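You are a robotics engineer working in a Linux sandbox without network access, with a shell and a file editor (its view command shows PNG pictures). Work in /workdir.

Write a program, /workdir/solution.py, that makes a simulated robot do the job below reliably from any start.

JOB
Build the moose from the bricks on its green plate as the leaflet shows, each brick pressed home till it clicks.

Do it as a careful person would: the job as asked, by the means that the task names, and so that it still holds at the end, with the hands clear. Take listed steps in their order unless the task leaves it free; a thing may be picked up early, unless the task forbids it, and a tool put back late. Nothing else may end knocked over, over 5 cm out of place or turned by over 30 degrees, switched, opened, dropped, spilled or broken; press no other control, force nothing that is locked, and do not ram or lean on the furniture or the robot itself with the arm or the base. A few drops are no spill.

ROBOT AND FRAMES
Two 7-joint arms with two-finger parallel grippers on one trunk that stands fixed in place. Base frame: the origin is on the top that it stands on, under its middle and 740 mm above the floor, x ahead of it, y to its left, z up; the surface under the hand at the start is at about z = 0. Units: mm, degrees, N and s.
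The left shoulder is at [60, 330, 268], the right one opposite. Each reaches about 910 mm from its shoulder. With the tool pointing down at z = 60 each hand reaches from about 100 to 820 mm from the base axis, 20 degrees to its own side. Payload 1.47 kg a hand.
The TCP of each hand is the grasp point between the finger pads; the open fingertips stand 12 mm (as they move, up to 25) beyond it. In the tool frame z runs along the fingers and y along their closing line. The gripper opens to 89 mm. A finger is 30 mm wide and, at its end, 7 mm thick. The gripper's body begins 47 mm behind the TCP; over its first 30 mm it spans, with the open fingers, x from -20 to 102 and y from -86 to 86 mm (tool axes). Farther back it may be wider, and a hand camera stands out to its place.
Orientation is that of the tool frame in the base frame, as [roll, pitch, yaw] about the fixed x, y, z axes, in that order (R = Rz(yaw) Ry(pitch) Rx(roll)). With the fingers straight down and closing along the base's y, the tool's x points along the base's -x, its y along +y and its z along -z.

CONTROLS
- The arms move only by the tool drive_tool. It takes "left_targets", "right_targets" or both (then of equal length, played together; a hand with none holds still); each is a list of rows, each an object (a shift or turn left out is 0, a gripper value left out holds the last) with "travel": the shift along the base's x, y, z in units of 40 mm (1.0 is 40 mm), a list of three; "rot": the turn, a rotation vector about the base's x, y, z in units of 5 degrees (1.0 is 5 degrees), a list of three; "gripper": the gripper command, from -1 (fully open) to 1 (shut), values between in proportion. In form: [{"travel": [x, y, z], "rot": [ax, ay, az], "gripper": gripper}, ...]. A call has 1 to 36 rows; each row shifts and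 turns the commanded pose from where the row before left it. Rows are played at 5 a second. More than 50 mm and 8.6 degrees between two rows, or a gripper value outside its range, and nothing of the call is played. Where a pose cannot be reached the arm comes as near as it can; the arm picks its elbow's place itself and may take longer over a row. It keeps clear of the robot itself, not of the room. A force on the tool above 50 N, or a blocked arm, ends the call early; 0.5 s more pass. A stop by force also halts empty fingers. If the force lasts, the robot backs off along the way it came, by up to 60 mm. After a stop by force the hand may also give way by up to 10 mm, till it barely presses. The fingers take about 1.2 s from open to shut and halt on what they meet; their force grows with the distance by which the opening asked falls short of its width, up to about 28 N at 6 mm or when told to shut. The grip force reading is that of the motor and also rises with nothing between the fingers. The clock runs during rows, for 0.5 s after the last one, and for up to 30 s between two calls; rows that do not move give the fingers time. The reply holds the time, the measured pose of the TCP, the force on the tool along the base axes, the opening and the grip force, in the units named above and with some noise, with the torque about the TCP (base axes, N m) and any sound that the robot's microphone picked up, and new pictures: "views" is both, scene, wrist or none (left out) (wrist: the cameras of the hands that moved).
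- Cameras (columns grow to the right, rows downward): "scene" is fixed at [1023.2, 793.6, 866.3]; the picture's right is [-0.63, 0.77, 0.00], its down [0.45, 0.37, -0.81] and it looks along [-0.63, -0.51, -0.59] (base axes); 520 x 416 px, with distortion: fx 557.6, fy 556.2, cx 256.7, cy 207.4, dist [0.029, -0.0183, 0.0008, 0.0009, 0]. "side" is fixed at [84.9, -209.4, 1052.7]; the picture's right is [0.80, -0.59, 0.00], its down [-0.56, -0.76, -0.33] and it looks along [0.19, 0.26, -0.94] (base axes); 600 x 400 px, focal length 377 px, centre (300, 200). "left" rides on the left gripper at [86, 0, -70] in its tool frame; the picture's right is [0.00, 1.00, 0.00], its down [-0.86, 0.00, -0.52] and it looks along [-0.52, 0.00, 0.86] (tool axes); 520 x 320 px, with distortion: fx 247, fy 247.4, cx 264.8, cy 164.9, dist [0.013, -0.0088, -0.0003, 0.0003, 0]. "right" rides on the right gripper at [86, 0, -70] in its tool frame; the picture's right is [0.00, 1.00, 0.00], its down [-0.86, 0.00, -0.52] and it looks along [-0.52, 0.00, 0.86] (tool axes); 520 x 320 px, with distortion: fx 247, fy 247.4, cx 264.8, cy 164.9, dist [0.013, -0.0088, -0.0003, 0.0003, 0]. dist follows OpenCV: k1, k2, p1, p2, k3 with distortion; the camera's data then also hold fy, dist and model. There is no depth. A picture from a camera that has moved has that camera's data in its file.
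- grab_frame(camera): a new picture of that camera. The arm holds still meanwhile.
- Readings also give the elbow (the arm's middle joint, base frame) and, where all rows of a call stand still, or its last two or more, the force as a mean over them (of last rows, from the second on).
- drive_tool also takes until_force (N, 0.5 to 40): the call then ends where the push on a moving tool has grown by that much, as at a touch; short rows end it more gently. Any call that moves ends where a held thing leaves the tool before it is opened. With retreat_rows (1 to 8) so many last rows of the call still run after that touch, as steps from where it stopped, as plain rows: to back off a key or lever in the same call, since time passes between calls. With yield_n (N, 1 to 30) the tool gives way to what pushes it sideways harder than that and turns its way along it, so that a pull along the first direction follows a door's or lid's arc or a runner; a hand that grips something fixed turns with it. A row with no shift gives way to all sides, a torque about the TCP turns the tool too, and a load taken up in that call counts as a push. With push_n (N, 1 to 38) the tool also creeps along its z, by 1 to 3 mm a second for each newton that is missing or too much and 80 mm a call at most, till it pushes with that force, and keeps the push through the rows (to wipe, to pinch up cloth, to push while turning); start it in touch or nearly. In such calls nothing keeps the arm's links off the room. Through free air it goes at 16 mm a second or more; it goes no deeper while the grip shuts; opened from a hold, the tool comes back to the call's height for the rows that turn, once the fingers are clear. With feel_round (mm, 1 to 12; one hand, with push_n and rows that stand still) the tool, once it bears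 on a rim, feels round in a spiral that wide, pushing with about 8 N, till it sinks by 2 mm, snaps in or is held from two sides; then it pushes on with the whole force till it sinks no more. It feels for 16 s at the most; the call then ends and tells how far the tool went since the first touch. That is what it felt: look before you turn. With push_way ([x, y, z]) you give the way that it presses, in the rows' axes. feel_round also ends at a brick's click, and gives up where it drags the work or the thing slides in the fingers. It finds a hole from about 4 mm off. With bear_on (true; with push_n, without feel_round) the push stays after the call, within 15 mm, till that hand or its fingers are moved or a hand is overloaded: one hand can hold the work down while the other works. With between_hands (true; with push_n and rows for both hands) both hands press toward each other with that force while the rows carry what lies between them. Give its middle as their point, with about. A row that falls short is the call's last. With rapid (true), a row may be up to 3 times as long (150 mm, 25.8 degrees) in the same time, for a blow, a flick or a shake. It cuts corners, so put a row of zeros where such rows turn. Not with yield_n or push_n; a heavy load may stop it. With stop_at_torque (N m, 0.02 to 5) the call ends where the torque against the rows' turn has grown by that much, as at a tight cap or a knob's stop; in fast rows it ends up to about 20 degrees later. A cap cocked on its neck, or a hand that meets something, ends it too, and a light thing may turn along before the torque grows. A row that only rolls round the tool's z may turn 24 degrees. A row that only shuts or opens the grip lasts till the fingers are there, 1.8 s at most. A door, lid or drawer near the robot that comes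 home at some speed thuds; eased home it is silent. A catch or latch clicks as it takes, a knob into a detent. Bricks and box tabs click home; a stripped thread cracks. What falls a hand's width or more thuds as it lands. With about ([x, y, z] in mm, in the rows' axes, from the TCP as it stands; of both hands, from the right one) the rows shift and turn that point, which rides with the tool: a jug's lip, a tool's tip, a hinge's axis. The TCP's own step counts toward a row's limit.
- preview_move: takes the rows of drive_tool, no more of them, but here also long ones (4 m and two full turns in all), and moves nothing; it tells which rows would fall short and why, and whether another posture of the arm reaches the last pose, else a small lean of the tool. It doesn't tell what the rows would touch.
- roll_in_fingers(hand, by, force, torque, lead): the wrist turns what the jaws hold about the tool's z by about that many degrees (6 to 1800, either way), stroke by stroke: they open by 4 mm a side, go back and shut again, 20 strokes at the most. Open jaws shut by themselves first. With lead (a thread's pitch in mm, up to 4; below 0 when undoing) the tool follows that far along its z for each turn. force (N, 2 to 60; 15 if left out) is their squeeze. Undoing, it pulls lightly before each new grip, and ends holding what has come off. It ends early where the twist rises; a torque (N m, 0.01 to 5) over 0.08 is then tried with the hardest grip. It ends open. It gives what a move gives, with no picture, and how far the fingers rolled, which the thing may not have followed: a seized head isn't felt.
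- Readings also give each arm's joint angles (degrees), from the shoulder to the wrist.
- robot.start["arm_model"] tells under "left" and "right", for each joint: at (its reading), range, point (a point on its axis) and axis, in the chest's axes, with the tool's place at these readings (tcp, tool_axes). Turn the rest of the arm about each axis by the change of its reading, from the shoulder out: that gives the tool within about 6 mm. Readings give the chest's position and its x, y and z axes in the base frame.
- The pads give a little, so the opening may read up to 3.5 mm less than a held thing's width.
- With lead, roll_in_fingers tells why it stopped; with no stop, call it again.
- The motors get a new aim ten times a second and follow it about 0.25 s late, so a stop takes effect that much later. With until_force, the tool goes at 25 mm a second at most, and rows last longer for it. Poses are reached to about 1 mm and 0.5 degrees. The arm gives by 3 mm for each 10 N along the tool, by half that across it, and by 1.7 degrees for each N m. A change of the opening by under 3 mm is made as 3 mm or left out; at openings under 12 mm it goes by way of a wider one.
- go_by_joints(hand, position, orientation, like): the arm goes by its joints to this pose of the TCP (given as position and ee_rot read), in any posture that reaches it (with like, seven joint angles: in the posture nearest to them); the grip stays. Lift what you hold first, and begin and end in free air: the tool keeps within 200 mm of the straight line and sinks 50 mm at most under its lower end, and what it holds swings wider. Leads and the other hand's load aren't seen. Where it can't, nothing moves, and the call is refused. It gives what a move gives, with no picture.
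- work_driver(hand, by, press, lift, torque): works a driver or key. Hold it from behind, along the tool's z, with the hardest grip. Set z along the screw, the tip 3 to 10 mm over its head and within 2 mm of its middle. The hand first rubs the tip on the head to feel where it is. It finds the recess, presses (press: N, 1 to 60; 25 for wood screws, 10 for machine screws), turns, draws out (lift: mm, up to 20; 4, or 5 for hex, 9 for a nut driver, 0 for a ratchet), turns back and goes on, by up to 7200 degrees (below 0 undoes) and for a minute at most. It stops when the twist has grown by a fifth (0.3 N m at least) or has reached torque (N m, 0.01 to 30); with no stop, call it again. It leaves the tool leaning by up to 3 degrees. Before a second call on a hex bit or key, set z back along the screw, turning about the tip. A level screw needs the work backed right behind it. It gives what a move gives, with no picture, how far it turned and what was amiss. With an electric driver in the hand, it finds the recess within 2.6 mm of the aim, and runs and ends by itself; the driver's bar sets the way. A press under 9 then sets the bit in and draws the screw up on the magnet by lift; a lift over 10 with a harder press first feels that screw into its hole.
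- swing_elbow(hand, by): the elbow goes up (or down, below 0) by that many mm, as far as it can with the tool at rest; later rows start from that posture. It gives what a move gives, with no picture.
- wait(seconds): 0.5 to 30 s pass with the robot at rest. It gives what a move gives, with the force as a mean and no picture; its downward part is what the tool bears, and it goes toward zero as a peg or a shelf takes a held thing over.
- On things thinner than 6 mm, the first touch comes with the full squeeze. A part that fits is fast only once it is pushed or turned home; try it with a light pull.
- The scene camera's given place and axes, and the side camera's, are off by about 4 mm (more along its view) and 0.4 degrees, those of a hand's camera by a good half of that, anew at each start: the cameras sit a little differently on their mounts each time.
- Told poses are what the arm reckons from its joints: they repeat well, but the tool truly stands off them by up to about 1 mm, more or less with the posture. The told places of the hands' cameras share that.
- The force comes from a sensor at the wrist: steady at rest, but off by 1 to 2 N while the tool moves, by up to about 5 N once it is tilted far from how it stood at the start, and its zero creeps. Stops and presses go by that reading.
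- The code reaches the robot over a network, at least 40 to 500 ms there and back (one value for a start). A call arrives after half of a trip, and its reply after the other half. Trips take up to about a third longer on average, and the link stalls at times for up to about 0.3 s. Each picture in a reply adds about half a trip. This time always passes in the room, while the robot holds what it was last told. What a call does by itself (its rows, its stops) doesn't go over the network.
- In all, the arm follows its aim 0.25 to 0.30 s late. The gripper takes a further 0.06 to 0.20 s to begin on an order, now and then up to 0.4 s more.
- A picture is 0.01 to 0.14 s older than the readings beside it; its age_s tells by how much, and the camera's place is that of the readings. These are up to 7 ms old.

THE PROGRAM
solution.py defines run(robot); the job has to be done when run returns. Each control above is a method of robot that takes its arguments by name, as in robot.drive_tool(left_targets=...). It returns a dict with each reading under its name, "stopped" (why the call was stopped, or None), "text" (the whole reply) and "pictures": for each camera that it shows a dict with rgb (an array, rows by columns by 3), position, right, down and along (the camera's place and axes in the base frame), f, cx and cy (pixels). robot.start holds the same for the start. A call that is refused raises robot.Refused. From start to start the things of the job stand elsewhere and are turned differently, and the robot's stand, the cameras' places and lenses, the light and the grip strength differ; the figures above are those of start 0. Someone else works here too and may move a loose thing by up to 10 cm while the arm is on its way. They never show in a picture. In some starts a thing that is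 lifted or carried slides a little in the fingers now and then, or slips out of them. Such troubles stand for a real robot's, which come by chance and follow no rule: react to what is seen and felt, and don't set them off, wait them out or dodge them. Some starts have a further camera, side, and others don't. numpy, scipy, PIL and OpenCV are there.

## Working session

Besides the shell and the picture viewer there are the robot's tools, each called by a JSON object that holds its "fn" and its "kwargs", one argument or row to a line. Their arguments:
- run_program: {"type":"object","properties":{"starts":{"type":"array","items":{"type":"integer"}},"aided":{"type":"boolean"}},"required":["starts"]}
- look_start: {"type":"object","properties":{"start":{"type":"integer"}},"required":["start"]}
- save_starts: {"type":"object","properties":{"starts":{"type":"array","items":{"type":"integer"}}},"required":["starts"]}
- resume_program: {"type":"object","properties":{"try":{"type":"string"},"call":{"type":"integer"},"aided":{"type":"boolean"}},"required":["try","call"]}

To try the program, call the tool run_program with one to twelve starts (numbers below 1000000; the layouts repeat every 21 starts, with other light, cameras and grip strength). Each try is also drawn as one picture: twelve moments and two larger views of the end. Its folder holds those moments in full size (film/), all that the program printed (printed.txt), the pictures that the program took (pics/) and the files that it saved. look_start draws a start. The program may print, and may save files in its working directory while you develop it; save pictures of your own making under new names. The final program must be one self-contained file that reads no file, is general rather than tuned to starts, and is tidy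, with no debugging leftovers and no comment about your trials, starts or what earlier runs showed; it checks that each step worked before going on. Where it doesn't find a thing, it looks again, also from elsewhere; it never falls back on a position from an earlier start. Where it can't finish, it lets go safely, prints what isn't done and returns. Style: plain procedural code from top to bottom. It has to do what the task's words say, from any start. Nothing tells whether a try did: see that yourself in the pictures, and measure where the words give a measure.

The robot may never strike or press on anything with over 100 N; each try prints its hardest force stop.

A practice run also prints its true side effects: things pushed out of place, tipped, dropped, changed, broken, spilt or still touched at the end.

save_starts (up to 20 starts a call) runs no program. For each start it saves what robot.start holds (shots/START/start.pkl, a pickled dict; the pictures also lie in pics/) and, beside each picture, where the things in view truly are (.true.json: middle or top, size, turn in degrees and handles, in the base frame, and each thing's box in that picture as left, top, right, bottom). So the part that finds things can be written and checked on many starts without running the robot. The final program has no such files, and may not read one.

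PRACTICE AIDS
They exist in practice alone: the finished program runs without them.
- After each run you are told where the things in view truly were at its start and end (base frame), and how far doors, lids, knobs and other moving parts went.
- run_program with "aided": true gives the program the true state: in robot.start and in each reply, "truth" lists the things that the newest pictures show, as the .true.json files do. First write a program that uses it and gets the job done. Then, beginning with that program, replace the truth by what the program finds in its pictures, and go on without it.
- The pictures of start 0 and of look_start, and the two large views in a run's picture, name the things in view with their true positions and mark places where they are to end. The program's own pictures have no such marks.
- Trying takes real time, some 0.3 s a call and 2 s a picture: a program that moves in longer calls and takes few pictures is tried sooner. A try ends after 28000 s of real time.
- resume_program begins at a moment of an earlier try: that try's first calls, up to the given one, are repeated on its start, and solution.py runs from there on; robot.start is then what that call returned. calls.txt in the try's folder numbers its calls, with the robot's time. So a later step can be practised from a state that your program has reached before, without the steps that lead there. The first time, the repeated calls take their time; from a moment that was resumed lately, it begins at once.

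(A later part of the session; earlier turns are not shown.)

View /workdir/start0/pics/000_scene.png

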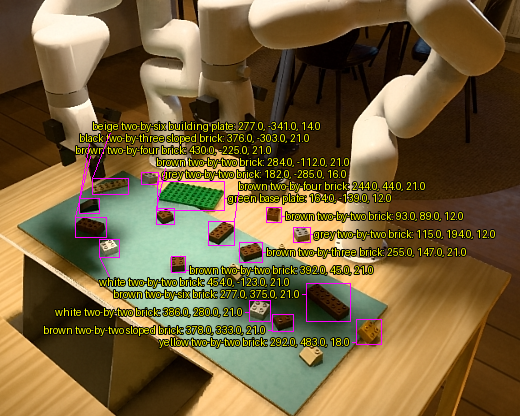

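View /workdir/w/leaf0.png

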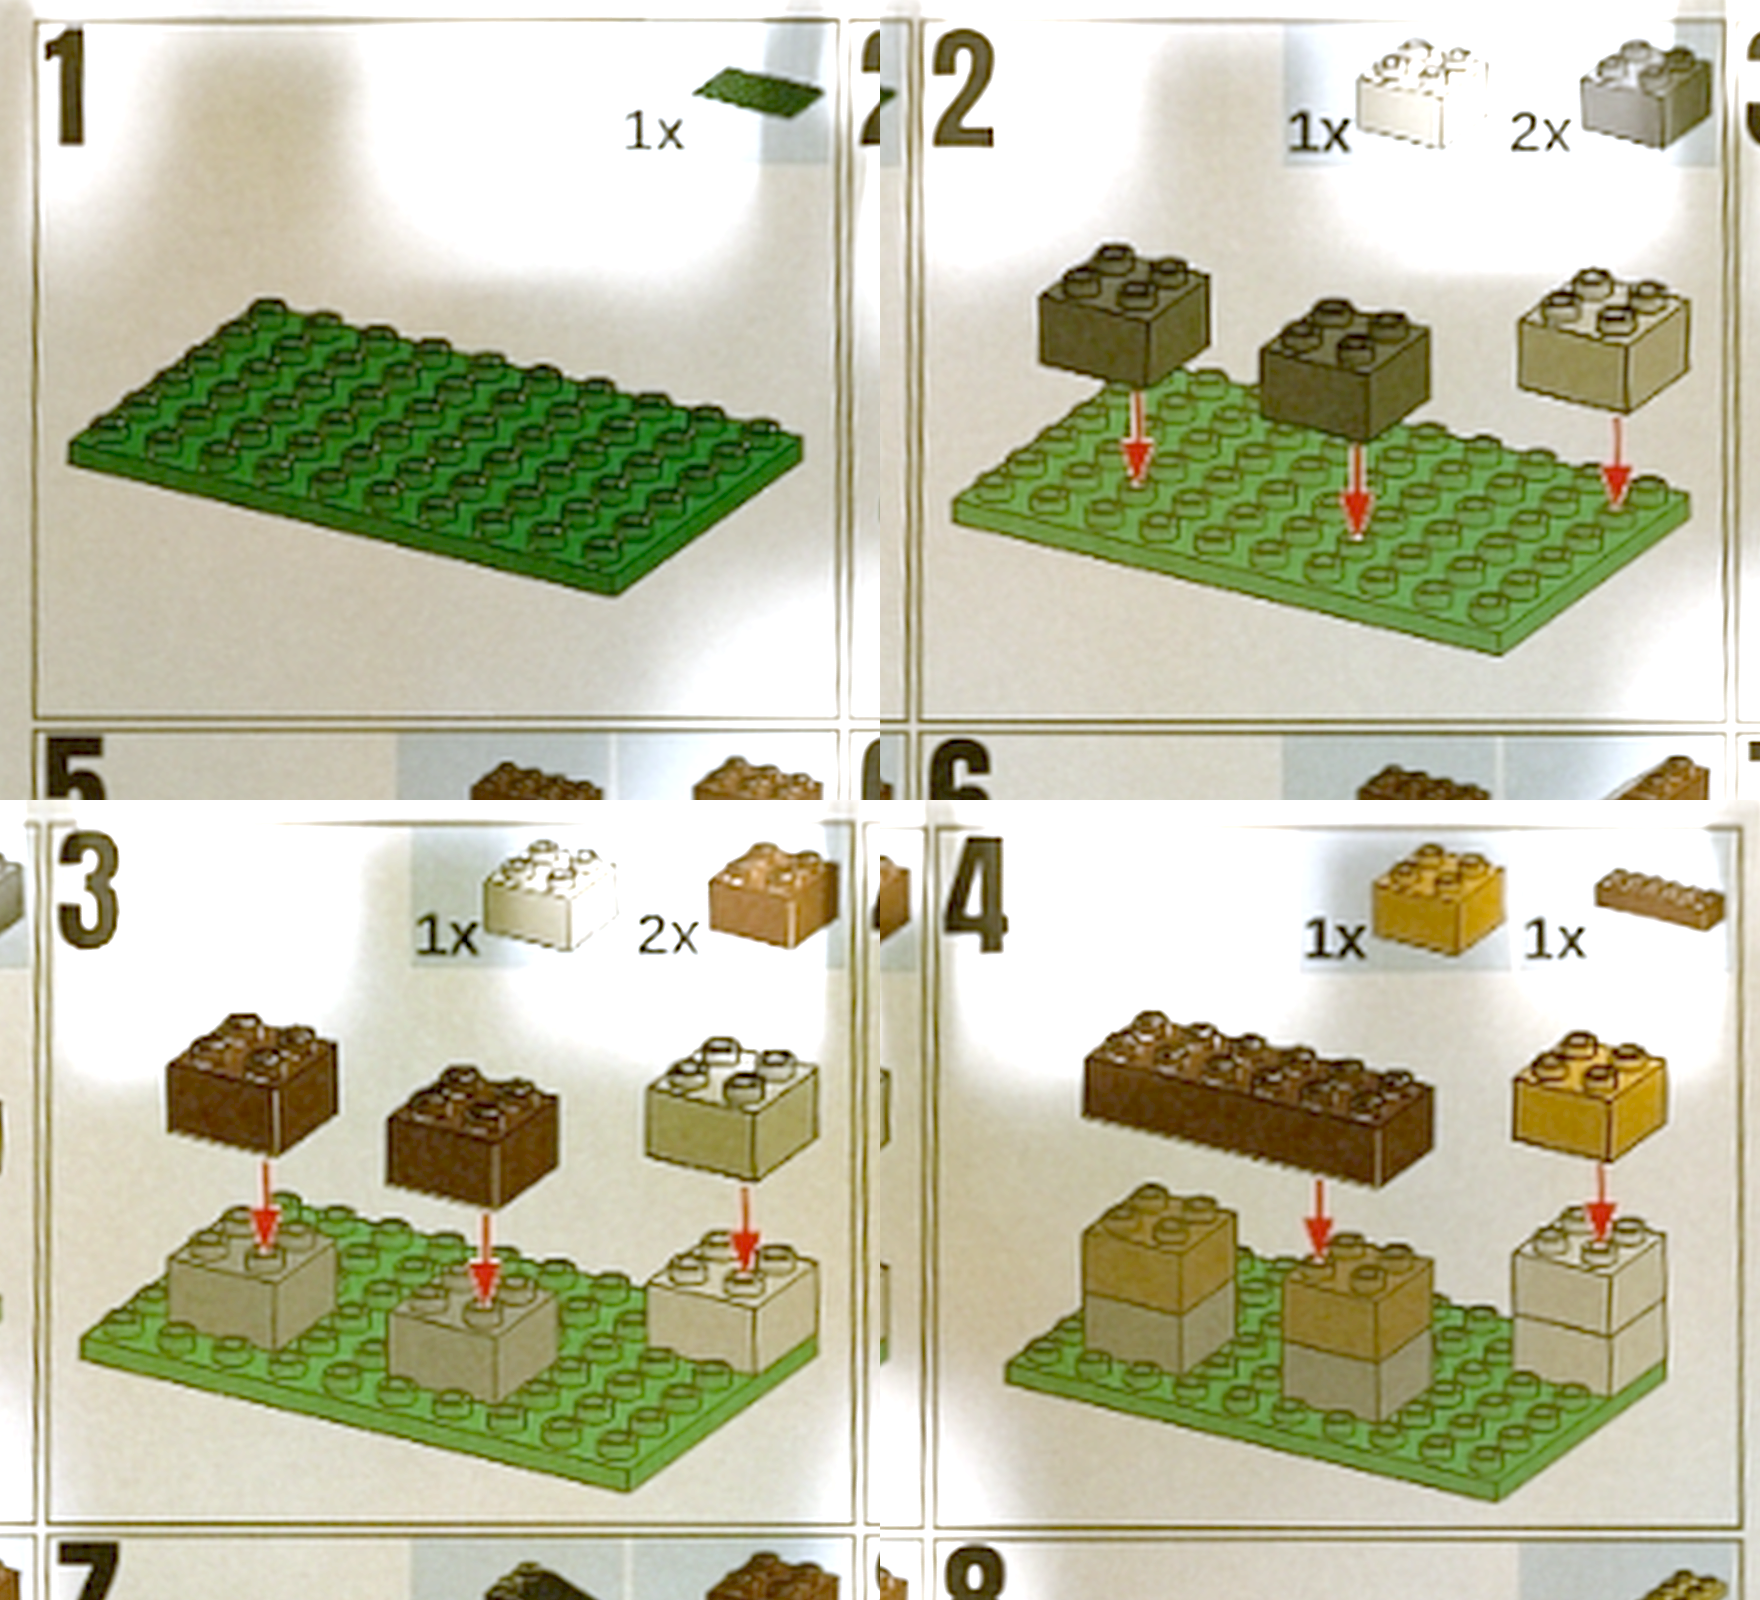

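```bash
cd /workdir; for s in 2 3 5 7; do echo == $s; grep -n -A22 "^14 beige" runs/016_start$s/printed.txt | cut -c1-200 | head -40; done
```

```text
== 2
113:14 beige flat [ 237. -351. 9.] right 1.7 t 762.1 2376
114-  seen [ 0.7 0.4 -0. 0.2 -0.6 -0.1] 0.54 v76 err [0.3, -0.7, 0.5] 0.4 flat 146 2x6 123 2x3 92
115-  load [ 0.4 0.5 -0.2 -0. -0.3 0. ] 0.51
116-  model [-0.2 -1.5 0.6 -0. -0.1 0.1] 0.25 [ 0.26 0.04 -0.01 -0.09 -0.11] v77 err [-0.3, -0.2, 0.9] 0.6
117-  push 2.8/9 2.0/16  from [-0.1 -0.3] drift [0.2 0.7] [-1.8 -2.6]
118-  push 1.2/8 0.4/12 CLICK from [-0. 0.4] drift [-0.2 0.1] [-0.8 -1.2]
119-   no left [487. -89. 32. -77. -0. -0. 0.] True True (row 13: the arm would meet the other arm; short by 42.0 mm and 6.0 de
120-15 beige slope [ 68. -157. -0.] right 2.8 t 809.9 2521
121-  seen [2. 1.3 0.1 0.1 0. 0.8] 0.26 v78 slope 25 long slope 16 2x2 16
122-  load [ 0.5 0.2 -0.1 -0. 0.5 0. ] 0.54
123-  model [ 0.2 -0.1 0.2 0. 0.1 0.1] 0.27 [ 0.18 -0.06 -0.09 -0.08 -0.09] v79 err [-0.0, -0.3, 0.5] 0.7
124-   ['heard: pop']
125-  push 2.9/8 0.4/9 0.4/16 0.1/20 -1.7/22 -3.1/23 -5.7/23 -6.1/26 -6.4/26r -16.1/11r -17.0/16 -29.5/-0 -31.8/2 -33.9/5  from [-0.4 -0.1] drift [-0.6 -1. ] [1.9 0.4]
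126-  push -1.8/0 -5.0/0 -8.5/0 -12.2/0 -15.1/0 -19.0/0 -22.1/0 -25.5/0 -28.7/-0 -32.1/0 -35.4/0 -39.6/0 -42.4/-0 -45.5/0  from [ 0.1 -0.1] drift [-0.7 -1. ] [-0.2 0.9]
127-15 beige slope [419. 236. 9.] left -0.1 t 893.9 2736
128-  seen [ 0.1 0.1 -0.4 -0.2 0.2 1.7] 0.46 v80 slope 45 2x2 33 long slope 32
129-  load [-0.7 -0.1 -0.1 -0. 1.4 0. ] 0.57
130-  model [-0. -0.3 -0. -0. -0.1 2.9] -0.14 [-0.18 -0.19 -0.23 -0.15 -0.2 ] v81
131-15 beige slope [345. 230. 9.] left -2.4 t 926.3 2802
132-  seen [-0.7 0.1 0. 0. -0.4 -0.2] 0.45 v82 slope 45 long slope 32 2x2 25
133-  load [ 0.2 0.1 -0.2 0. 1.7 -0. ] 0.57
134-  model [-0.2 -0.2 -0.1 -0. -0.1 2.8] -0.12 [-0.17 -0.18 -0.21 -0.15 -0.21] v83
135-15 beige slope [345. 230. 9.] left -2.4 t 953.1 2860
== 3
107:14 beige flat [ 335. -262. 11.] right -0.3 t 565.7 1773
108-  seen [-0.1 -0.3 -1.3 0.4 -0. 0.1] 0.49 v73 err [-0.3, 0.0, 0.9] -0.2 flat 131 2x6 130 2x4 77
109-  load [ 0.3 -0.3 -0.9 -0. -0.2 0. ] 0.44
110-  model [-0.7 0.8 0.3 -0. -0. -0.4] 0.26 [ 0.25 0.04 0. -0.09 -0.12] v74 err [-1.6, 0.3, 0.6] 0.2
111-  push 5.4/9 5.5/15 5.5/19 5.5/23 5.5/26  from [ 0.1 -0.4] drift [0. 0.2] [-0.4 -0.6]
112-  load [ 0.2 0.2 -0.4 -0. -0. 0. ] 0.45
113-  model [ 0.2 0.1 0.8 -0. -0. 0.2] 0.27 [ 0.25 0.03 -0.01 -0.11 -0.06] v75 err [-1.4, -0.6, 1.1] 0.4
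114-  bearing [-0.6 -0.8 4.2 -0.1 0.2 -0.4] [-0.9 0. 1.6 0. -0. 0. ]
115-  push 2.7/8 1.7/11  from [-0. 0.3] drift [ 0.3 -0.4] [-0.9 -1.9]
116-  push 1.4/4 1.0/8 0.1/12 CLICK from [ 0.5 -0.2] drift [-0.4 0. ] [-1.3 -1. ]
117-15 beige slope [400. 407. 10.] left 1.7 t 612.1 1954
118-  seen [-0.2 -0.4 -1. -0. 0.1 0. ] 0.45 v76 slope 47 2x2 34 long slope 16
119-  load [ 0.8 0.1 -0.3 0.1 0.7 -0. ] 0.36
120-  model [-0. 0.9 0.3 0.1 0.1 -0.2] 0.42 [ 0.4 -0.03 -0.07 0.02 -0.03] v77 err [-1.5, 1.2, 0.6] 0.2
121-   ['heard: pop']
122-   ['heard: pop']
123-  push 3.7/11 3.6/15 -0.6/13 -1.0/20 -3.1/19 -4.7/23 -4.9/25 -5.0/25r -5.6/27r -13.0/15r CLICK from [ 0.3 -0.1] drift [-0.3 1.5] [ 3.4 -0.2]
124-   ['heard: thud']
125-16 beige slope [288. 254. 10.] left 1.2 t 645.4 2091
126-  seen [ 0.1 -0.5 -0.8 -0.4 -0.2 -0. ] 0.52 v78 slope 54 2x2 35 long slope 24
127-  load [-0.7 0.2 -0.7 0. 0.2 0. ] 0.36
128-  model [-2.7 1. 0.2 0. -0. 0.8] 0.01 [ 0.05 -0.12 -0.16 -0.13 -0.1 ] v79 err [0.8, 0.3, 0.5] 0.1
129-16 beige slope [345. 335. 9.] left -2.2 t 677.4 2183
== 5
101:14 beige flat [ 288. -415. 9.] right -0.6 t 587.7 1607
102-  seen [-0.1 0.1 -0. -0.1 -0.1 0.2] 0.56 v74 err [-0.2, 0.1, 0.4] -0.6 flat 151 2x6 76 2x4 61
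103-  load [-0.1 0.2 -0. 0. -0.2 0. ] 0.54
104-  model [-0.1 0.1 0.5 0. 0. -0.1] 0.33 [ 0.37 0.07 0.06 -0.06 -0.04] v75 err [0.4, -0.5, 0.8] -0.1
105-  push 2.9/8 1.7/11  from [-0.1 0.2] drift [-0.1 -0.1] [-0.9 -1.3]
106-  push 1.9/6 0.4/10 CLICK from [0.1 0.5] drift [-0.2 -0.7] [-0.3 -1.5]
107-15 beige slope [388. 245. 9.] left -0.7 t 623.2 1719
108-  seen [-0.9 0.4 -0.3 -0. 0. 0.2] 0.35 v76 slope 35 long slope 24 2x2 20
109-  load [ 0.6 -0. -0.1 0. 0.3 -0. ] 0.52
110-  model [ 2.1 0.2 0.1 -0.1 -0.1 0.1] 0.38 [ 0.35 0.05 0.04 -0.06 -0.08] v77 err [0.5, -0.2, 0.4] -0.0
111-   ['heard: pop']
112-  push 2.5/8 0.1/7 -0.4/13 -0.6/18 -1.9/19 -3.8/21 -4.3/24 -4.9/26r -19.2/6r -25.8/2 -29.3/2 -32.2/2 -36.5/1 -39.6/1  from [0.1 0.1] drift [-1.3 0.8] [ 0.4 -1.5]
113-  push -1.2/1 -5.7/0 -8.8/0 -12.1/0 -15.4/1 -18.6/0 -22.5/0 -25.9/0 -28.9/0 -32.3/0 -36.1/0 -39.0/0 -42.2/0 -46.4/0  from [-0.7 -0.2] drift [-1.3 0.9] [ 0.5 -0.1]
114-15 beige slope [ 101. -105. 1.] left 0.6 t 670.3 1896
115-  seen [-0.3 0.3 -1. 0. 0.1 0.2] 0.36 v78 slope 35 long slope 27 2x2 21
116-  load [-0.5 0.2 -0.3 0. 1.7 -0. ] 0.52
117-  model [ 0. -0.1 -0.1 0.1 0. 1.3] -0.21 [-0.19 -0.19 -0.23 -0.19 -0.26] v79
118-15 beige slope [ 345. -250. 9.] right 0.3 t 702.8 1977
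119-  seen [-0.9 0.3 0. -0.1 -0.1 0.2] 0.37 v80 slope 36 long slope 29 2x2 16
120-  load [ 0.1 0.1 0. 0. 0.5 -0. ] 0.54
121-  model [-0.6 -0.9 -0.2 -0. -0. -1.1] -0.15 [-0.14 -0.16 -0.19 -0.09 -0.19] v81
122-15 beige slope [ 345. -250. 9.] right -0.4 t 727.5 2041
123-  seen [-0. -0.1 0. -0. 0.4 0. ] 0.56 v82 slope 55 long slope 37 2x2 30
== 7
99:14 beige flat [150. -75. 0.] left -0.2 t 639.5 1777
100-  seen [-0. 0.6 0. 0.4 1.3 0. ] 0.42 v71 err [-0.3, 0.4, 0.4] -0.0 flat 111 2x6 30 2x3 20
101-  load [-0. -0.2 0.1 -0. -0. -0. ] 0.49
102-  model [-0.5 -0.8 0.5 0. -0.1 0.6] 0.31 [ 0.33 0.05 0.03 -0.05 -0.09] v72 err [-0.3, 0.4, 0.8] 0.4
103-  push 2.9/8 2.1/13  from [-0.2 0.1] drift [0.4 0.1] [-0.3 0. ]
104-  push 2.2/8 0.6/10 CLICK from [ 0.6 -0.3] drift [-0.4 0.9] [-0.4 0.5]
105-15 beige slope [379. 379. 10.] left -2.5 t 673.3 1882
106-  seen [-0.4 0.3 -0.5 -0. -0.2 -0.4] 0.45 v73 slope 45 2x2 29 long slope 29
107-  load [ 0.8 -0. -0.3 0. 0.9 -0. ] 0.57
108-  model [ 0.3 1.6 0.3 0.1 -0. -0. ] 0.38 [ 0.32 0.02 0.03 -0.05 -0.08] v74 err [0.0, -0.0, 0.6] 0.4
109-   ['heard: pop, pop']
110-  push 4.0/10 0.3/7 0.3/15 -0.8/18 -3.0/19 -4.0/23 CLICK from [-0.3 0.3] drift [1.4 0.3] [ 2.4 -0.7]
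111-16 beige slope [ 288. -258. 10.] right 0.2 t 711.0 2025
112-  seen [ 0.2 -0.8 -0.9 -0.1 -0.1 0. ] 0.46 v75 slope 48 2x2 26 long slope 12
113-  load [ 1.3 0.5 -0.4 0. 1.3 0. ] 0.29
114-  model [1. 1.5 2.5 0.2 0.3 0.2] 0.12 [ 0.08 -0.18 -0.21 -0.12 -0.07] v76 err [3.0, 0.5, 2.8] 0.6
115-16 beige slope [346. 230. 9.] left -1.3 t 746.3 2110
116-  seen [-0. 0.1 -0.1 -0. 0. -0.3] 0.41 v77 slope 43 2x2 27 long slope 21
117-  load [ 0.5 -0. -0.5 0. 0.4 0. ] 0.34
118-  model [-1.4 1.1 1.3 0.1 0.4 -0.2] 0.28 [ 0.28 -0.11 -0.15 -0.02 -0.08] v78 err [0.7, 0.1, 1.6] 0.2
119-  push 2.4/7 CLICK from [-0.3 -0.1] drift [-0.2 0.4] [-1. 0.1]
120-17 beige round [249. 436. 9.] left -1.4 t 771.4 2197
121-  seen [-0.2 -0. 0.3 -0. -0.1 -0.1] 0.53 v79 round 28 2x4 26 2x3 20
```

View /workdir/w/leaf2.png

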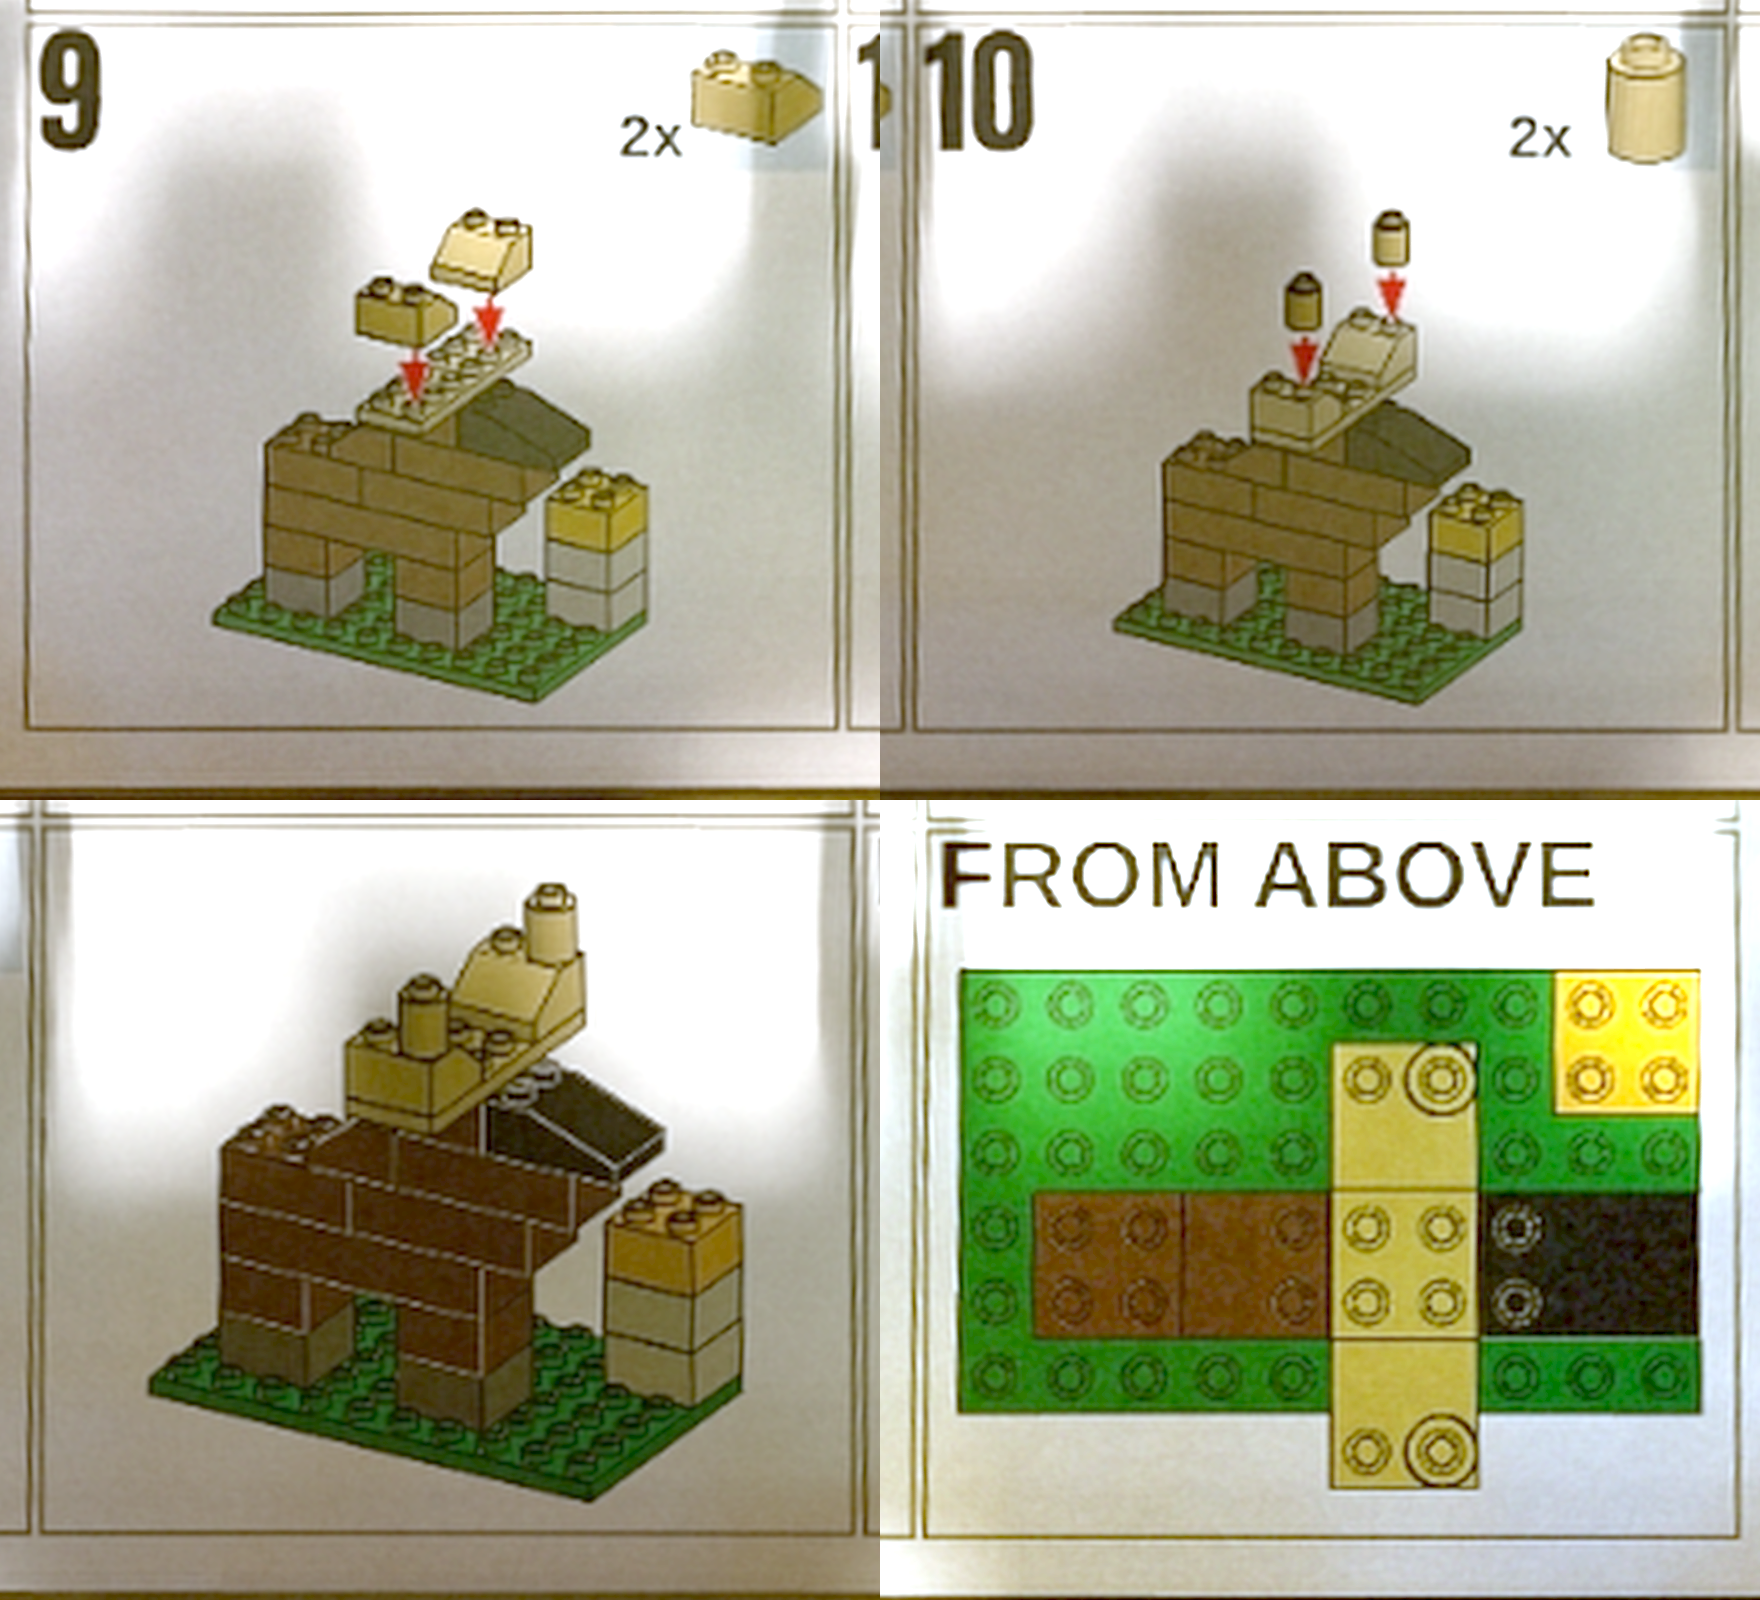

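```bash
cd /workdir; grep -n -B6 -A8 "LOST" runs/016_start*/printed.txt | cut -c1-230 | head -60; echo; grep -n -A3 "black" runs/016_start6/printed.txt | cut -c1-200 | head -12; echo; grep -A5 "^17 beige round" runs/016_start*/printed.txt | cut -c1-200 | head -24; for s in 0 2 3 5 6 7 13; do echo == $s; grep -A6 -E "^(0|1|2|3|4|5) " runs/016_start$s/printed.txt | grep push | cut -c1-70; done
```

```text
runs/016_start5/printed.txt-134-15 beige slope [ 345. -250. 9.] right -0.4 t 792.2 2238
runs/016_start5/printed.txt-135-  seen [-0.2 -0.3 -0.1 0. 0.6 -0.2] 0.52 v88 slope 51 long slope 33 2x2 26
runs/016_start5/printed.txt-136-  load [ 0.2 0.4 -0. 0. 0.7 0. ] 0.54
runs/016_start5/printed.txt-137-  model [-0.4 -1.2 -0.3 -0. -0. -0.7] -0.13 [-0.12 -0.16 -0.18 -0.12 -0.18] v89
runs/016_start5/printed.txt-138-   ['heard: thud', 'stopped in row 10 (right hand): the held thing left the tool; the commanded pose is now the measured one']
runs/016_start5/printed.txt-139-  stopped right stopped in row 10 (right hand): the held thing left the tool; the commanded pose is now th [ -0.3 27.9 80. -0.4 0.2 -22. ]
runs/016_start5/printed.txt:140:  LOST [ 348. -222. 151.]
runs/016_start5/printed.txt-141-  loose 2 [('slope', [344, -206, 10], np.float64(1.0), np.float64(0.45)), ('flat', [216, -311, 6], np.float64(0.9), np.float64(0.08))] missing [16]
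runs/016_start5/printed.txt-142-15 beige slope [ 344. -206. 10.] None t 822.1 2324
runs/016_start5/printed.txt-143-  move right [342. 15. 40. -52. 9. 12. -0.] [ 351. -250. 39.]
runs/016_start5/printed.txt-144-  seen [-0.5 0.2 -1. 0. -0. 0.2] 0.48 v93 slope 45 long slope 35 2x2 31
runs/016_start5/printed.txt-145-15 beige slope [ 345. -250. 9.] right -0.4 t 843.8 2377
runs/016_start5/printed.txt-146-  seen [-0. -0.1 0.1 -0. 0. -0.1] 0.55 v94 slope 54 long slope 38 2x2 31
runs/016_start5/printed.txt-147-  load [ 0.2 0.4 -0. 0. 0.4 -0. ] 0.54
runs/016_start5/printed.txt-148-  model [-1. -1.3 -0.2 -0.1 -0.1 -0.3] -0.10 [-0.07 -0.13 -0.13 -0.12 -0.19] v95

76:13 black long slope [ 367. -427. 10.] right -0.4 t 514.5 1563
77-  seen [-1.8 0.4 -0.8 -0. -0.1 -0.3] -0.03 v64 err [-2.6, -0.1, -0.2] 0.2 long slope -3
78-  loose 5 [('long slope', [367, -427, 10], np.float64(1.0), np.float64(0.35))] missing []
79:13 black long slope [ 367. -427. 10.] right -0.4 t 535.6 1605
80-  seen [-1.4 0. -0.4 0. 0. 0.1] -0.02 v68 err [-2.0, -0.4, -0.2] 0.2 long slope -2
81-  loose 5 [('long slope', [367, -428, 9], np.float64(1.0), np.float64(0.38))] missing []
82:13 black long slope [ 367. -428. 9.] right -0.4 t 558.8 1650
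83-  seen [-2.1 0.3 -0.3 0. -0. 0.3] -0.03 v72 err [-2.6, -0.3, -0.2] 0.4 round 2 long slope -4
84-  loose 5 [('long slope', [368, -427, 9], np.float64(1.0), np.float64(0.41))] missing []
85:13 black long slope [ 368. -427. 9.] right -0.4 t 581.6 1692
86-  seen [-1.6 0.3 -0.3 0. -0. 0.1] -0.02 v76 err [-2.1, -0.2, -0.2] 0.4 long slope -2
87-  loose 5 [('long slope', [368, -427, 10], np.float64(1.0), np.float64(0.39))] missing []

runs/016_start7/printed.txt:17 beige round [249. 436. 9.] left -1.4 t 771.4 2197
runs/016_start7/printed.txt-  seen [-0.2 -0. 0.3 -0. -0.1 -0.1] 0.53 v79 round 28 2x4 26 2x3 20
runs/016_start7/printed.txt-  load [-0.8 -0.1 -0.2 0. 0.3 -0. ] 0.43
runs/016_start7/printed.txt-  model [-0.8 0.4 0.4 0. -0.2 -0. ] 0.27 [ 0.28 -0.08 -0.06 0.01 -0.07] v80 err [-0.2, -0.5, 0.7] 0.2
runs/016_start7/printed.txt-  push -0.3/3 -0.8/8 -1.1/12 -2.3/14 -13.1/0 -16.0/0 -18.4/2 -20.8/4 -23.9/5 -26.5/6 -27.7/11 -36.8/-0 -40.1/0 -43.3/-0  from [-0.2 0.2] drift [-1.6 1.3] [ 0.5 -0.4]
runs/016_start7/printed.txt-   ['heard: thud']
--
runs/016_start7/printed.txt:17 beige round [226. 172. 9.] left -1.5 t 827.7 2397
runs/016_start7/printed.txt-  seen [-0.2 -0.1 -0.3 -0. -0. -0.1] 0.55 v81 round 29 long slope 12 slope 7
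runs/016_start7/printed.txt-  load [-0.1 -0. -0.1 -0. 0.3 0. ] 0.45
runs/016_start7/printed.txt-  model [-0.7 -0.4 0.1 0. -0. -0.8] -0.11 [-0.09 -0.17 -0.13 -0.06 -0.12] v82
runs/016_start7/printed.txt:17 beige round [345. 215. 9.] left -2.6 t 852.6 2466
runs/016_start7/printed.txt-  seen [-0. 0.2 0. -0. -0. 0.2] 0.58 v83 round 31 long slope 9 slope 8
runs/016_start7/printed.txt-  load [-0.6 -0.7 -0. -0. -0.2 -0. ] 0.40
runs/016_start7/printed.txt-  model [ 0.7 -0.2 -0.3 0.1 0.1 1.1] -0.16 [-0.14 -0.22 -0.18 -0.1 -0.23] v84
runs/016_start7/printed.txt:17 beige round [346. 215. 9.] left -2.6 t 875.5 2523
runs/016_start7/printed.txt-  seen [-0.2 0.2 -0.1 0.2 0.3 0.1] 0.58 v85 round 31 slope 7
runs/016_start7/printed.txt-  load [-0.6 -0.2 -0.2 -0. -0.2 -0. ] 0.40
runs/016_start7/printed.txt-  model [ 1.4 0.1 -0.3 0.1 0. 0.5] -0.15 [-0.14 -0.21 -0.18 -0.12 -0.22] v86
runs/016_start7/printed.txt:17 beige round [346. 215. 9.] left -2.6 t 899.0 2574
runs/016_start7/printed.txt-  seen [-0. 0.2 -0.1 -0.2 -0.3 0.3] 0.59 v87 round 32 2x2 13 long slope 9
runs/016_start7/printed.txt-  load [-0.5 -0.3 -0.1 -0. -0.7 -0. ] 0.41
runs/016_start7/printed.txt-  model [-0.2 -0.5 -0.6 0.1 -0. 0.7] -0.16 [-0.14 -0.22 -0.19 -0.09 -0.19] v88
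runs/016_start7/printed.txt:17 beige round [345. 214. 9.] left -2.6 t 923.9 2629
== 0
  push 1.1/8 -0.2/14 CLICK from [-0.4 0.1] drift [1.1 1. ] [-3. 3.4]
  push 2.0/10 -0.3/12 CLICK from [-0.2 0. ] drift [0.3 0.2] [-2.5 1.1]
  push 1.9/9 -0.3/13 CLICK from [-1. -0.1] drift [1.3 0.5] [ 0.8 -1.4]
  push 2.1/7 -0.0/14 CLICK from [-0.7 0.1] drift [ 0.7 -0.2] [-3.9 0.5
  push 2.2/9 0.0/11 CLICK from [-0.3 -0.1] drift [-0.3 0.8] [-1.2 2.1]
  push 3.0/10 -0.0/11 CLICK from [-0.3 -0.1] drift [0.5 0.5] [-0.7 2.7
== 2
  push 4.2/13 4.1/18 -0.3/12 CLICK from [ 0.4 -0.1] drift [-0.8 -0.5] 
  push 2.8/9 0.2/11 CLICK from [-0.2 0.2] drift [0.4 0.3] [ 0.1 -0.2]
  push 2.0/9 0.5/15 CLICK from [-0.1 0.2] drift [-0.3 -0.5] [-1.6 1.2]
  push 3.0/9 0.2/10 -0.0/15 CLICK from [-0.3 0. ] drift [-0.5 0.3] [0.
  push 2.5/9 0.2/8 CLICK from [-0.5 -0.6] drift [0.1 0.4] [-0.2 1.9]
  push 3.4/9 0.8/9 0.5/17 CLICK from [0.1 0.1] drift [ 0.1 -0.4] [-0.4
== 3
  push 4.3/10 4.3/15 4.0/22 3.9/24  from [ 0.1 -0.4] drift [-0.2 1. ] 
  push 1.4/7 0.0/11 CLICK from [0.1 0.2] drift [ 0.1 -0.4] [-2.2 0.1]
  push 2.9/9 0.3/11 CLICK from [-0.3 -0.3] drift [0.6 0.6] [-0.8 1.3]
  push 2.0/10 CLICK from [0.2 0.1] drift [-0.4 -0.3] [-1.6 1.1]
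  push 2.7/9 0.6/9 CLICK from [-0.3 0.2] drift [ 0.9 -0.7] [-0.4 -1. ]
  push 2.8/12 0.5/12 CLICK from [-0. 0.4] drift [ 0.1 -0.6] [-1.2 -0.4
== 5
  push 1.9/8 -0.0/16 CLICK from [-0. 0.3] drift [ 0.1 -0.3] [-1.6 -4.2
  push 0.5/8 0.0/17 CLICK from [ 0.1 -0.2] drift [ 0.2 -0.2] [-1.7 -3.
  push 5.4/14 5.2/18 5.1/22 5.0/26  from [ 0.3 -0. ] drift [ 0.7 -0.4]
  push 2.9/8 0.2/9 0.1/17 CLICK from [-0.1 0. ] drift [0.1 0.4] [-0.7 
  push 2.5/10 -0.0/12 CLICK from [0.3 0.3] drift [-0.2 -0.8] [-1.8 -1.
  push 3.1/8 0.4/10 0.3/18 -0.1/22 CLICK from [0.1 0.4] drift [-0.1 -0
== 6
  push 2.1/10 -0.0/13 CLICK from [-0.3 -0.1] drift [ 0.2 -0.4] [-1.7 -
  push 2.0/8 -0.1/7 CLICK from [ 0.1 -0.2] drift [ 0.1 -0.1] [0. 0.3]
  push 1.1/9 -0.0/19 CLICK from [-0. 0.1] drift [0.4 0.5] [-3. -2.7]
  push 1.7/8 0.1/14 CLICK from [0.2 0.1] drift [-0.5 -0.5] [-1.5 -1.4]
  push 1.6/8 0.0/14 CLICK from [-0.1 -0.4] drift [0.2 0.4] [-1. -2.9]
  push 3.2/8 1.5/11 0.1/14 CLICK from [-0. 0.4] drift [-0.3 -0.6] [-0.
== 7
  push 3.5/9 0.7/9 CLICK from [-0.2 -0.2] drift [-0.4 0.5] [-0.5 -1.2]
  push 3.1/9 0.1/14 CLICK from [-0.2 0.4] drift [-0.4 0.1] [-2.3 1.8]
  push 2.8/9 0.1/10 CLICK from [-0.3 -0.3] drift [0. 0.8] [-1. 0.7]
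  push 3.5/8 1.2/9 0.4/14 CLICK from [ 0. -0.4] drift [0.1 0.4] [-1.8 
  push 2.9/8 0.1/8 CLICK from [0.1 0.3] drift [ 0.1 -0.3] [-0.3 0.2]
  push 3.1/10 0.5/10 CLICK from [-0.1 0.1] drift [-0.1 0.2] [-0.5 0. ]
== 13
  push 1.2/7 -0.2/12 CLICK from [-0.3 -0. ] drift [0.2 0.2] [-1.1 0.2]
  push 2.7/10 0.2/13 CLICK from [ 0.4 -0.2] drift [-0.9 0.4] [-1.6 -1.
  push 4.3/13 0.5/10 -0.1/16 CLICK from [-0.2 -0.4] drift [0.2 0.6] [0
  push 4.3/11 4.1/14 3.9/20 -1.6/15 CLICK from [ 0.4 -0.2] drift [-1.1
  push 2.8/9 0.2/11 0.1/19 CLICK from [-0.1 0.3] drift [ 0.1 -0.8] [-3
  push 5.6/16 5.6/24  from [ 0.6 -0.5] drift [0.8 1.3] [-2.4 -3.1]
```

```bash
cd /workdir/w; python3 sv.py 016_start7 82 83 84 85; cat t5.py; cat t4.py; cat exp.py | head -50
```

```text
import sys; sys.path.insert(0,'/workdir')
import numpy as np, pickle, time
from solution import *
for s in range(21):
  d=pickle.load(open(f'/workdir/w/det{s}.pkl','rb'))
  SCENE.update(hand='left',mat=d['mat'],plate=d['plate'],loose=d['things'],built=[],load={})
  SCENE['loose']=[t for t in sort_out() if t]; L=[]
  for k,piece in enumerate(LEAFLET):
    th=sort_out()[0]; P=building_plans(th,piece)
    if not P:
        t0=time.time(); p=next(moving_plans(th),None)
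        L.append(f"{k}:{piece[1]}{np.round(th['pose'][:2,3]).astype(int).tolist()}"+(' NONE' if p is None else f" {p['hand'][0]} r{posture(p['hand'],th['pose']@p['grip'])[0]:.0f} l{angle_between((th['pose']@p['grip'])[:3,2],-Z):.0f}")+(' %.0fs'%(time.time()-t0) if time.time()-t0>2 else ''))
    SCENE['loose']=[t for t in SCENE['loose'] if t is not th]; SCENE['built'].append(piece)
  print(s,'; '.join(L))
from dev import *
import time
names=[n for n in SHAPES if n!='plate']
for s in map(int,sys.argv[1:]):
    t0=time.time(); MOUNT.update(left=np.eye(4),right=np.eye(4))
    vs=load(s); T=truth(s)
    f=find_plate(vs); f=calibrate([v for hd in SIDE for v in best_views([v for v in vs if v['hand']==hd],f[:3,3],6,60)],f)
    e=f[2,3]-9 if f[2,2]>np.cos(np.radians(2)) else apply(f,corners(SHAPES['plate']))[:,2].min()
    for k in SIDE: MOUNT[k]=MOUNT[k]@pose(e*np.array([0,-.514,.857]))
    f[2,3]-=e; mat=find_mat(vs)
    th=find_things(vs,mat,[dict(shape='plate',pose=f)],names,work_region(mat),40)
    M=match_up(th,LEAFLET); line=[]; L=[]
    for p,x in zip(LEAFLET,M):
        if x is None: line.append(f'MISSING {p[:2]}'); continue
        fr=x['options'][p[1]]['pose']; ce=apply(fr,Z*(SHAPES[p[1]]['height']+STUD_HIGH)/2); L.append((likeness(x,*p[:2]),p[:2],x['mean']*100,colour_gap(x['tint'],p[0])))
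        t=min(T,key=lambda t:np.linalg.norm(t['centre']-ce)); d=np.linalg.norm(t['centre']-ce); tilt=angle_between(fr[:3,2],Z)
        if x['shape']!=p[1]: line.append(f"second {p[1]}/{x['shape']}")
        if p[0]=='beige' and p[1]!='flat':
            if d<20 or tilt>8 or x['score']<8: line.append(f"{p[1]}{np.round(ce).astype(int).tolist()} t{tilt:.0f} s{x['score']:.0f} {np.round(fr[:2,2],1)}")
        elif (t['colour'],t['shape'])!=p[:2] or d>3.5 or abs(tilt-t['tilt'])>4: line.append(f"BAD {p[:2]}/{t['colour']} {t['shape']} {np.round(ce-t['centre'],1)} tilt {tilt:.0f}/{t['tilt']}")
    rej=[x for x in th if not any(x is m for m in M)]
    print(s,'%.0fs'%(time.time()-t0),'low',[('%.1f %s %s s%.0f c%.1f'%(l,*p,sc,c)) for l,p,sc,c in sorted(L)[:2]],'rej',['%s %.2f l%.1f %s'%(x['shape'],x['mean'],max(likeness(x,*p[:2]) for p in LEAFLET),np.round(x['pose'][:2,3])) for x in rej[:2]],'; '.join(line),flush=True)
    pickle.dump(dict(MOUNT=dict(MOUNT),mat=mat,plate=f,things=th,match=M),open(f'det{s}.pkl','wb'))
def run(robot):
    NOW.update(robot=robot, reading=robot.start); resume()
    plan,piece=NOW['more']['plan'],NOW['more']['piece']; hand=plan['hand']; load=SCENE['load'][hand]
    load['grip'][:3,:3]=inverse(plan['grip'])[:3,:3]@plan['spin'][:3,:3]
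    def at(h,dx=0,dy=0): return levelled(SCENE['plate'])@pose((dx,dy,h))@seat(piece)@inverse(load['grip'])
    def show(t): r=NOW['reading']; note(t,np.round(difference(tool_of(hand),at(0)),1),r[hand+'_contact_force'],r[hand+'_torque'],heard(),r['clock'])
    for d in [(2.2,0),(-2.2,0),(0,2.2),(1.6,0),(-1.6,0),(0,1.6),(0,-1.6),(1.1,0),(0,1.1),(0,0)]:
        drive(hand,[at(30)],step=10); v=look(hand)
        g,_=fit_load(v,load); p,_=fit_model([v],SCENE['plate'],[],shape_boxes('2x2',v['tool']@g,grow=.5))
        note(d,'load',np.round(difference(g,load['grip']),1),'plate',np.round(difference(p,levelled(SCENE['plate'])),1)); SCENE['plate']=p
        drive(hand,[at(7,*d)],step=10); home_in(hand,at(7,*d)); show(' above')
        order('drive_tool',**{hand+'_targets':[{}]*6},push_n=15); show(' pushed')
        if difference(tool_of(hand),at(0))[2]<2: break
    if not clicked(): order('drive_tool',**{hand+'_targets':[{}]*6},push_n=22); show(' pushed')
    set_width(hand,39); show('open')
    drive(hand,[at(30)],step=10); show('up'); v=look(hand); p,_=fit_model([v],SCENE['plate'],[piece]); note(np.round(difference(p,levelled(SCENE['plate'])),1))
```

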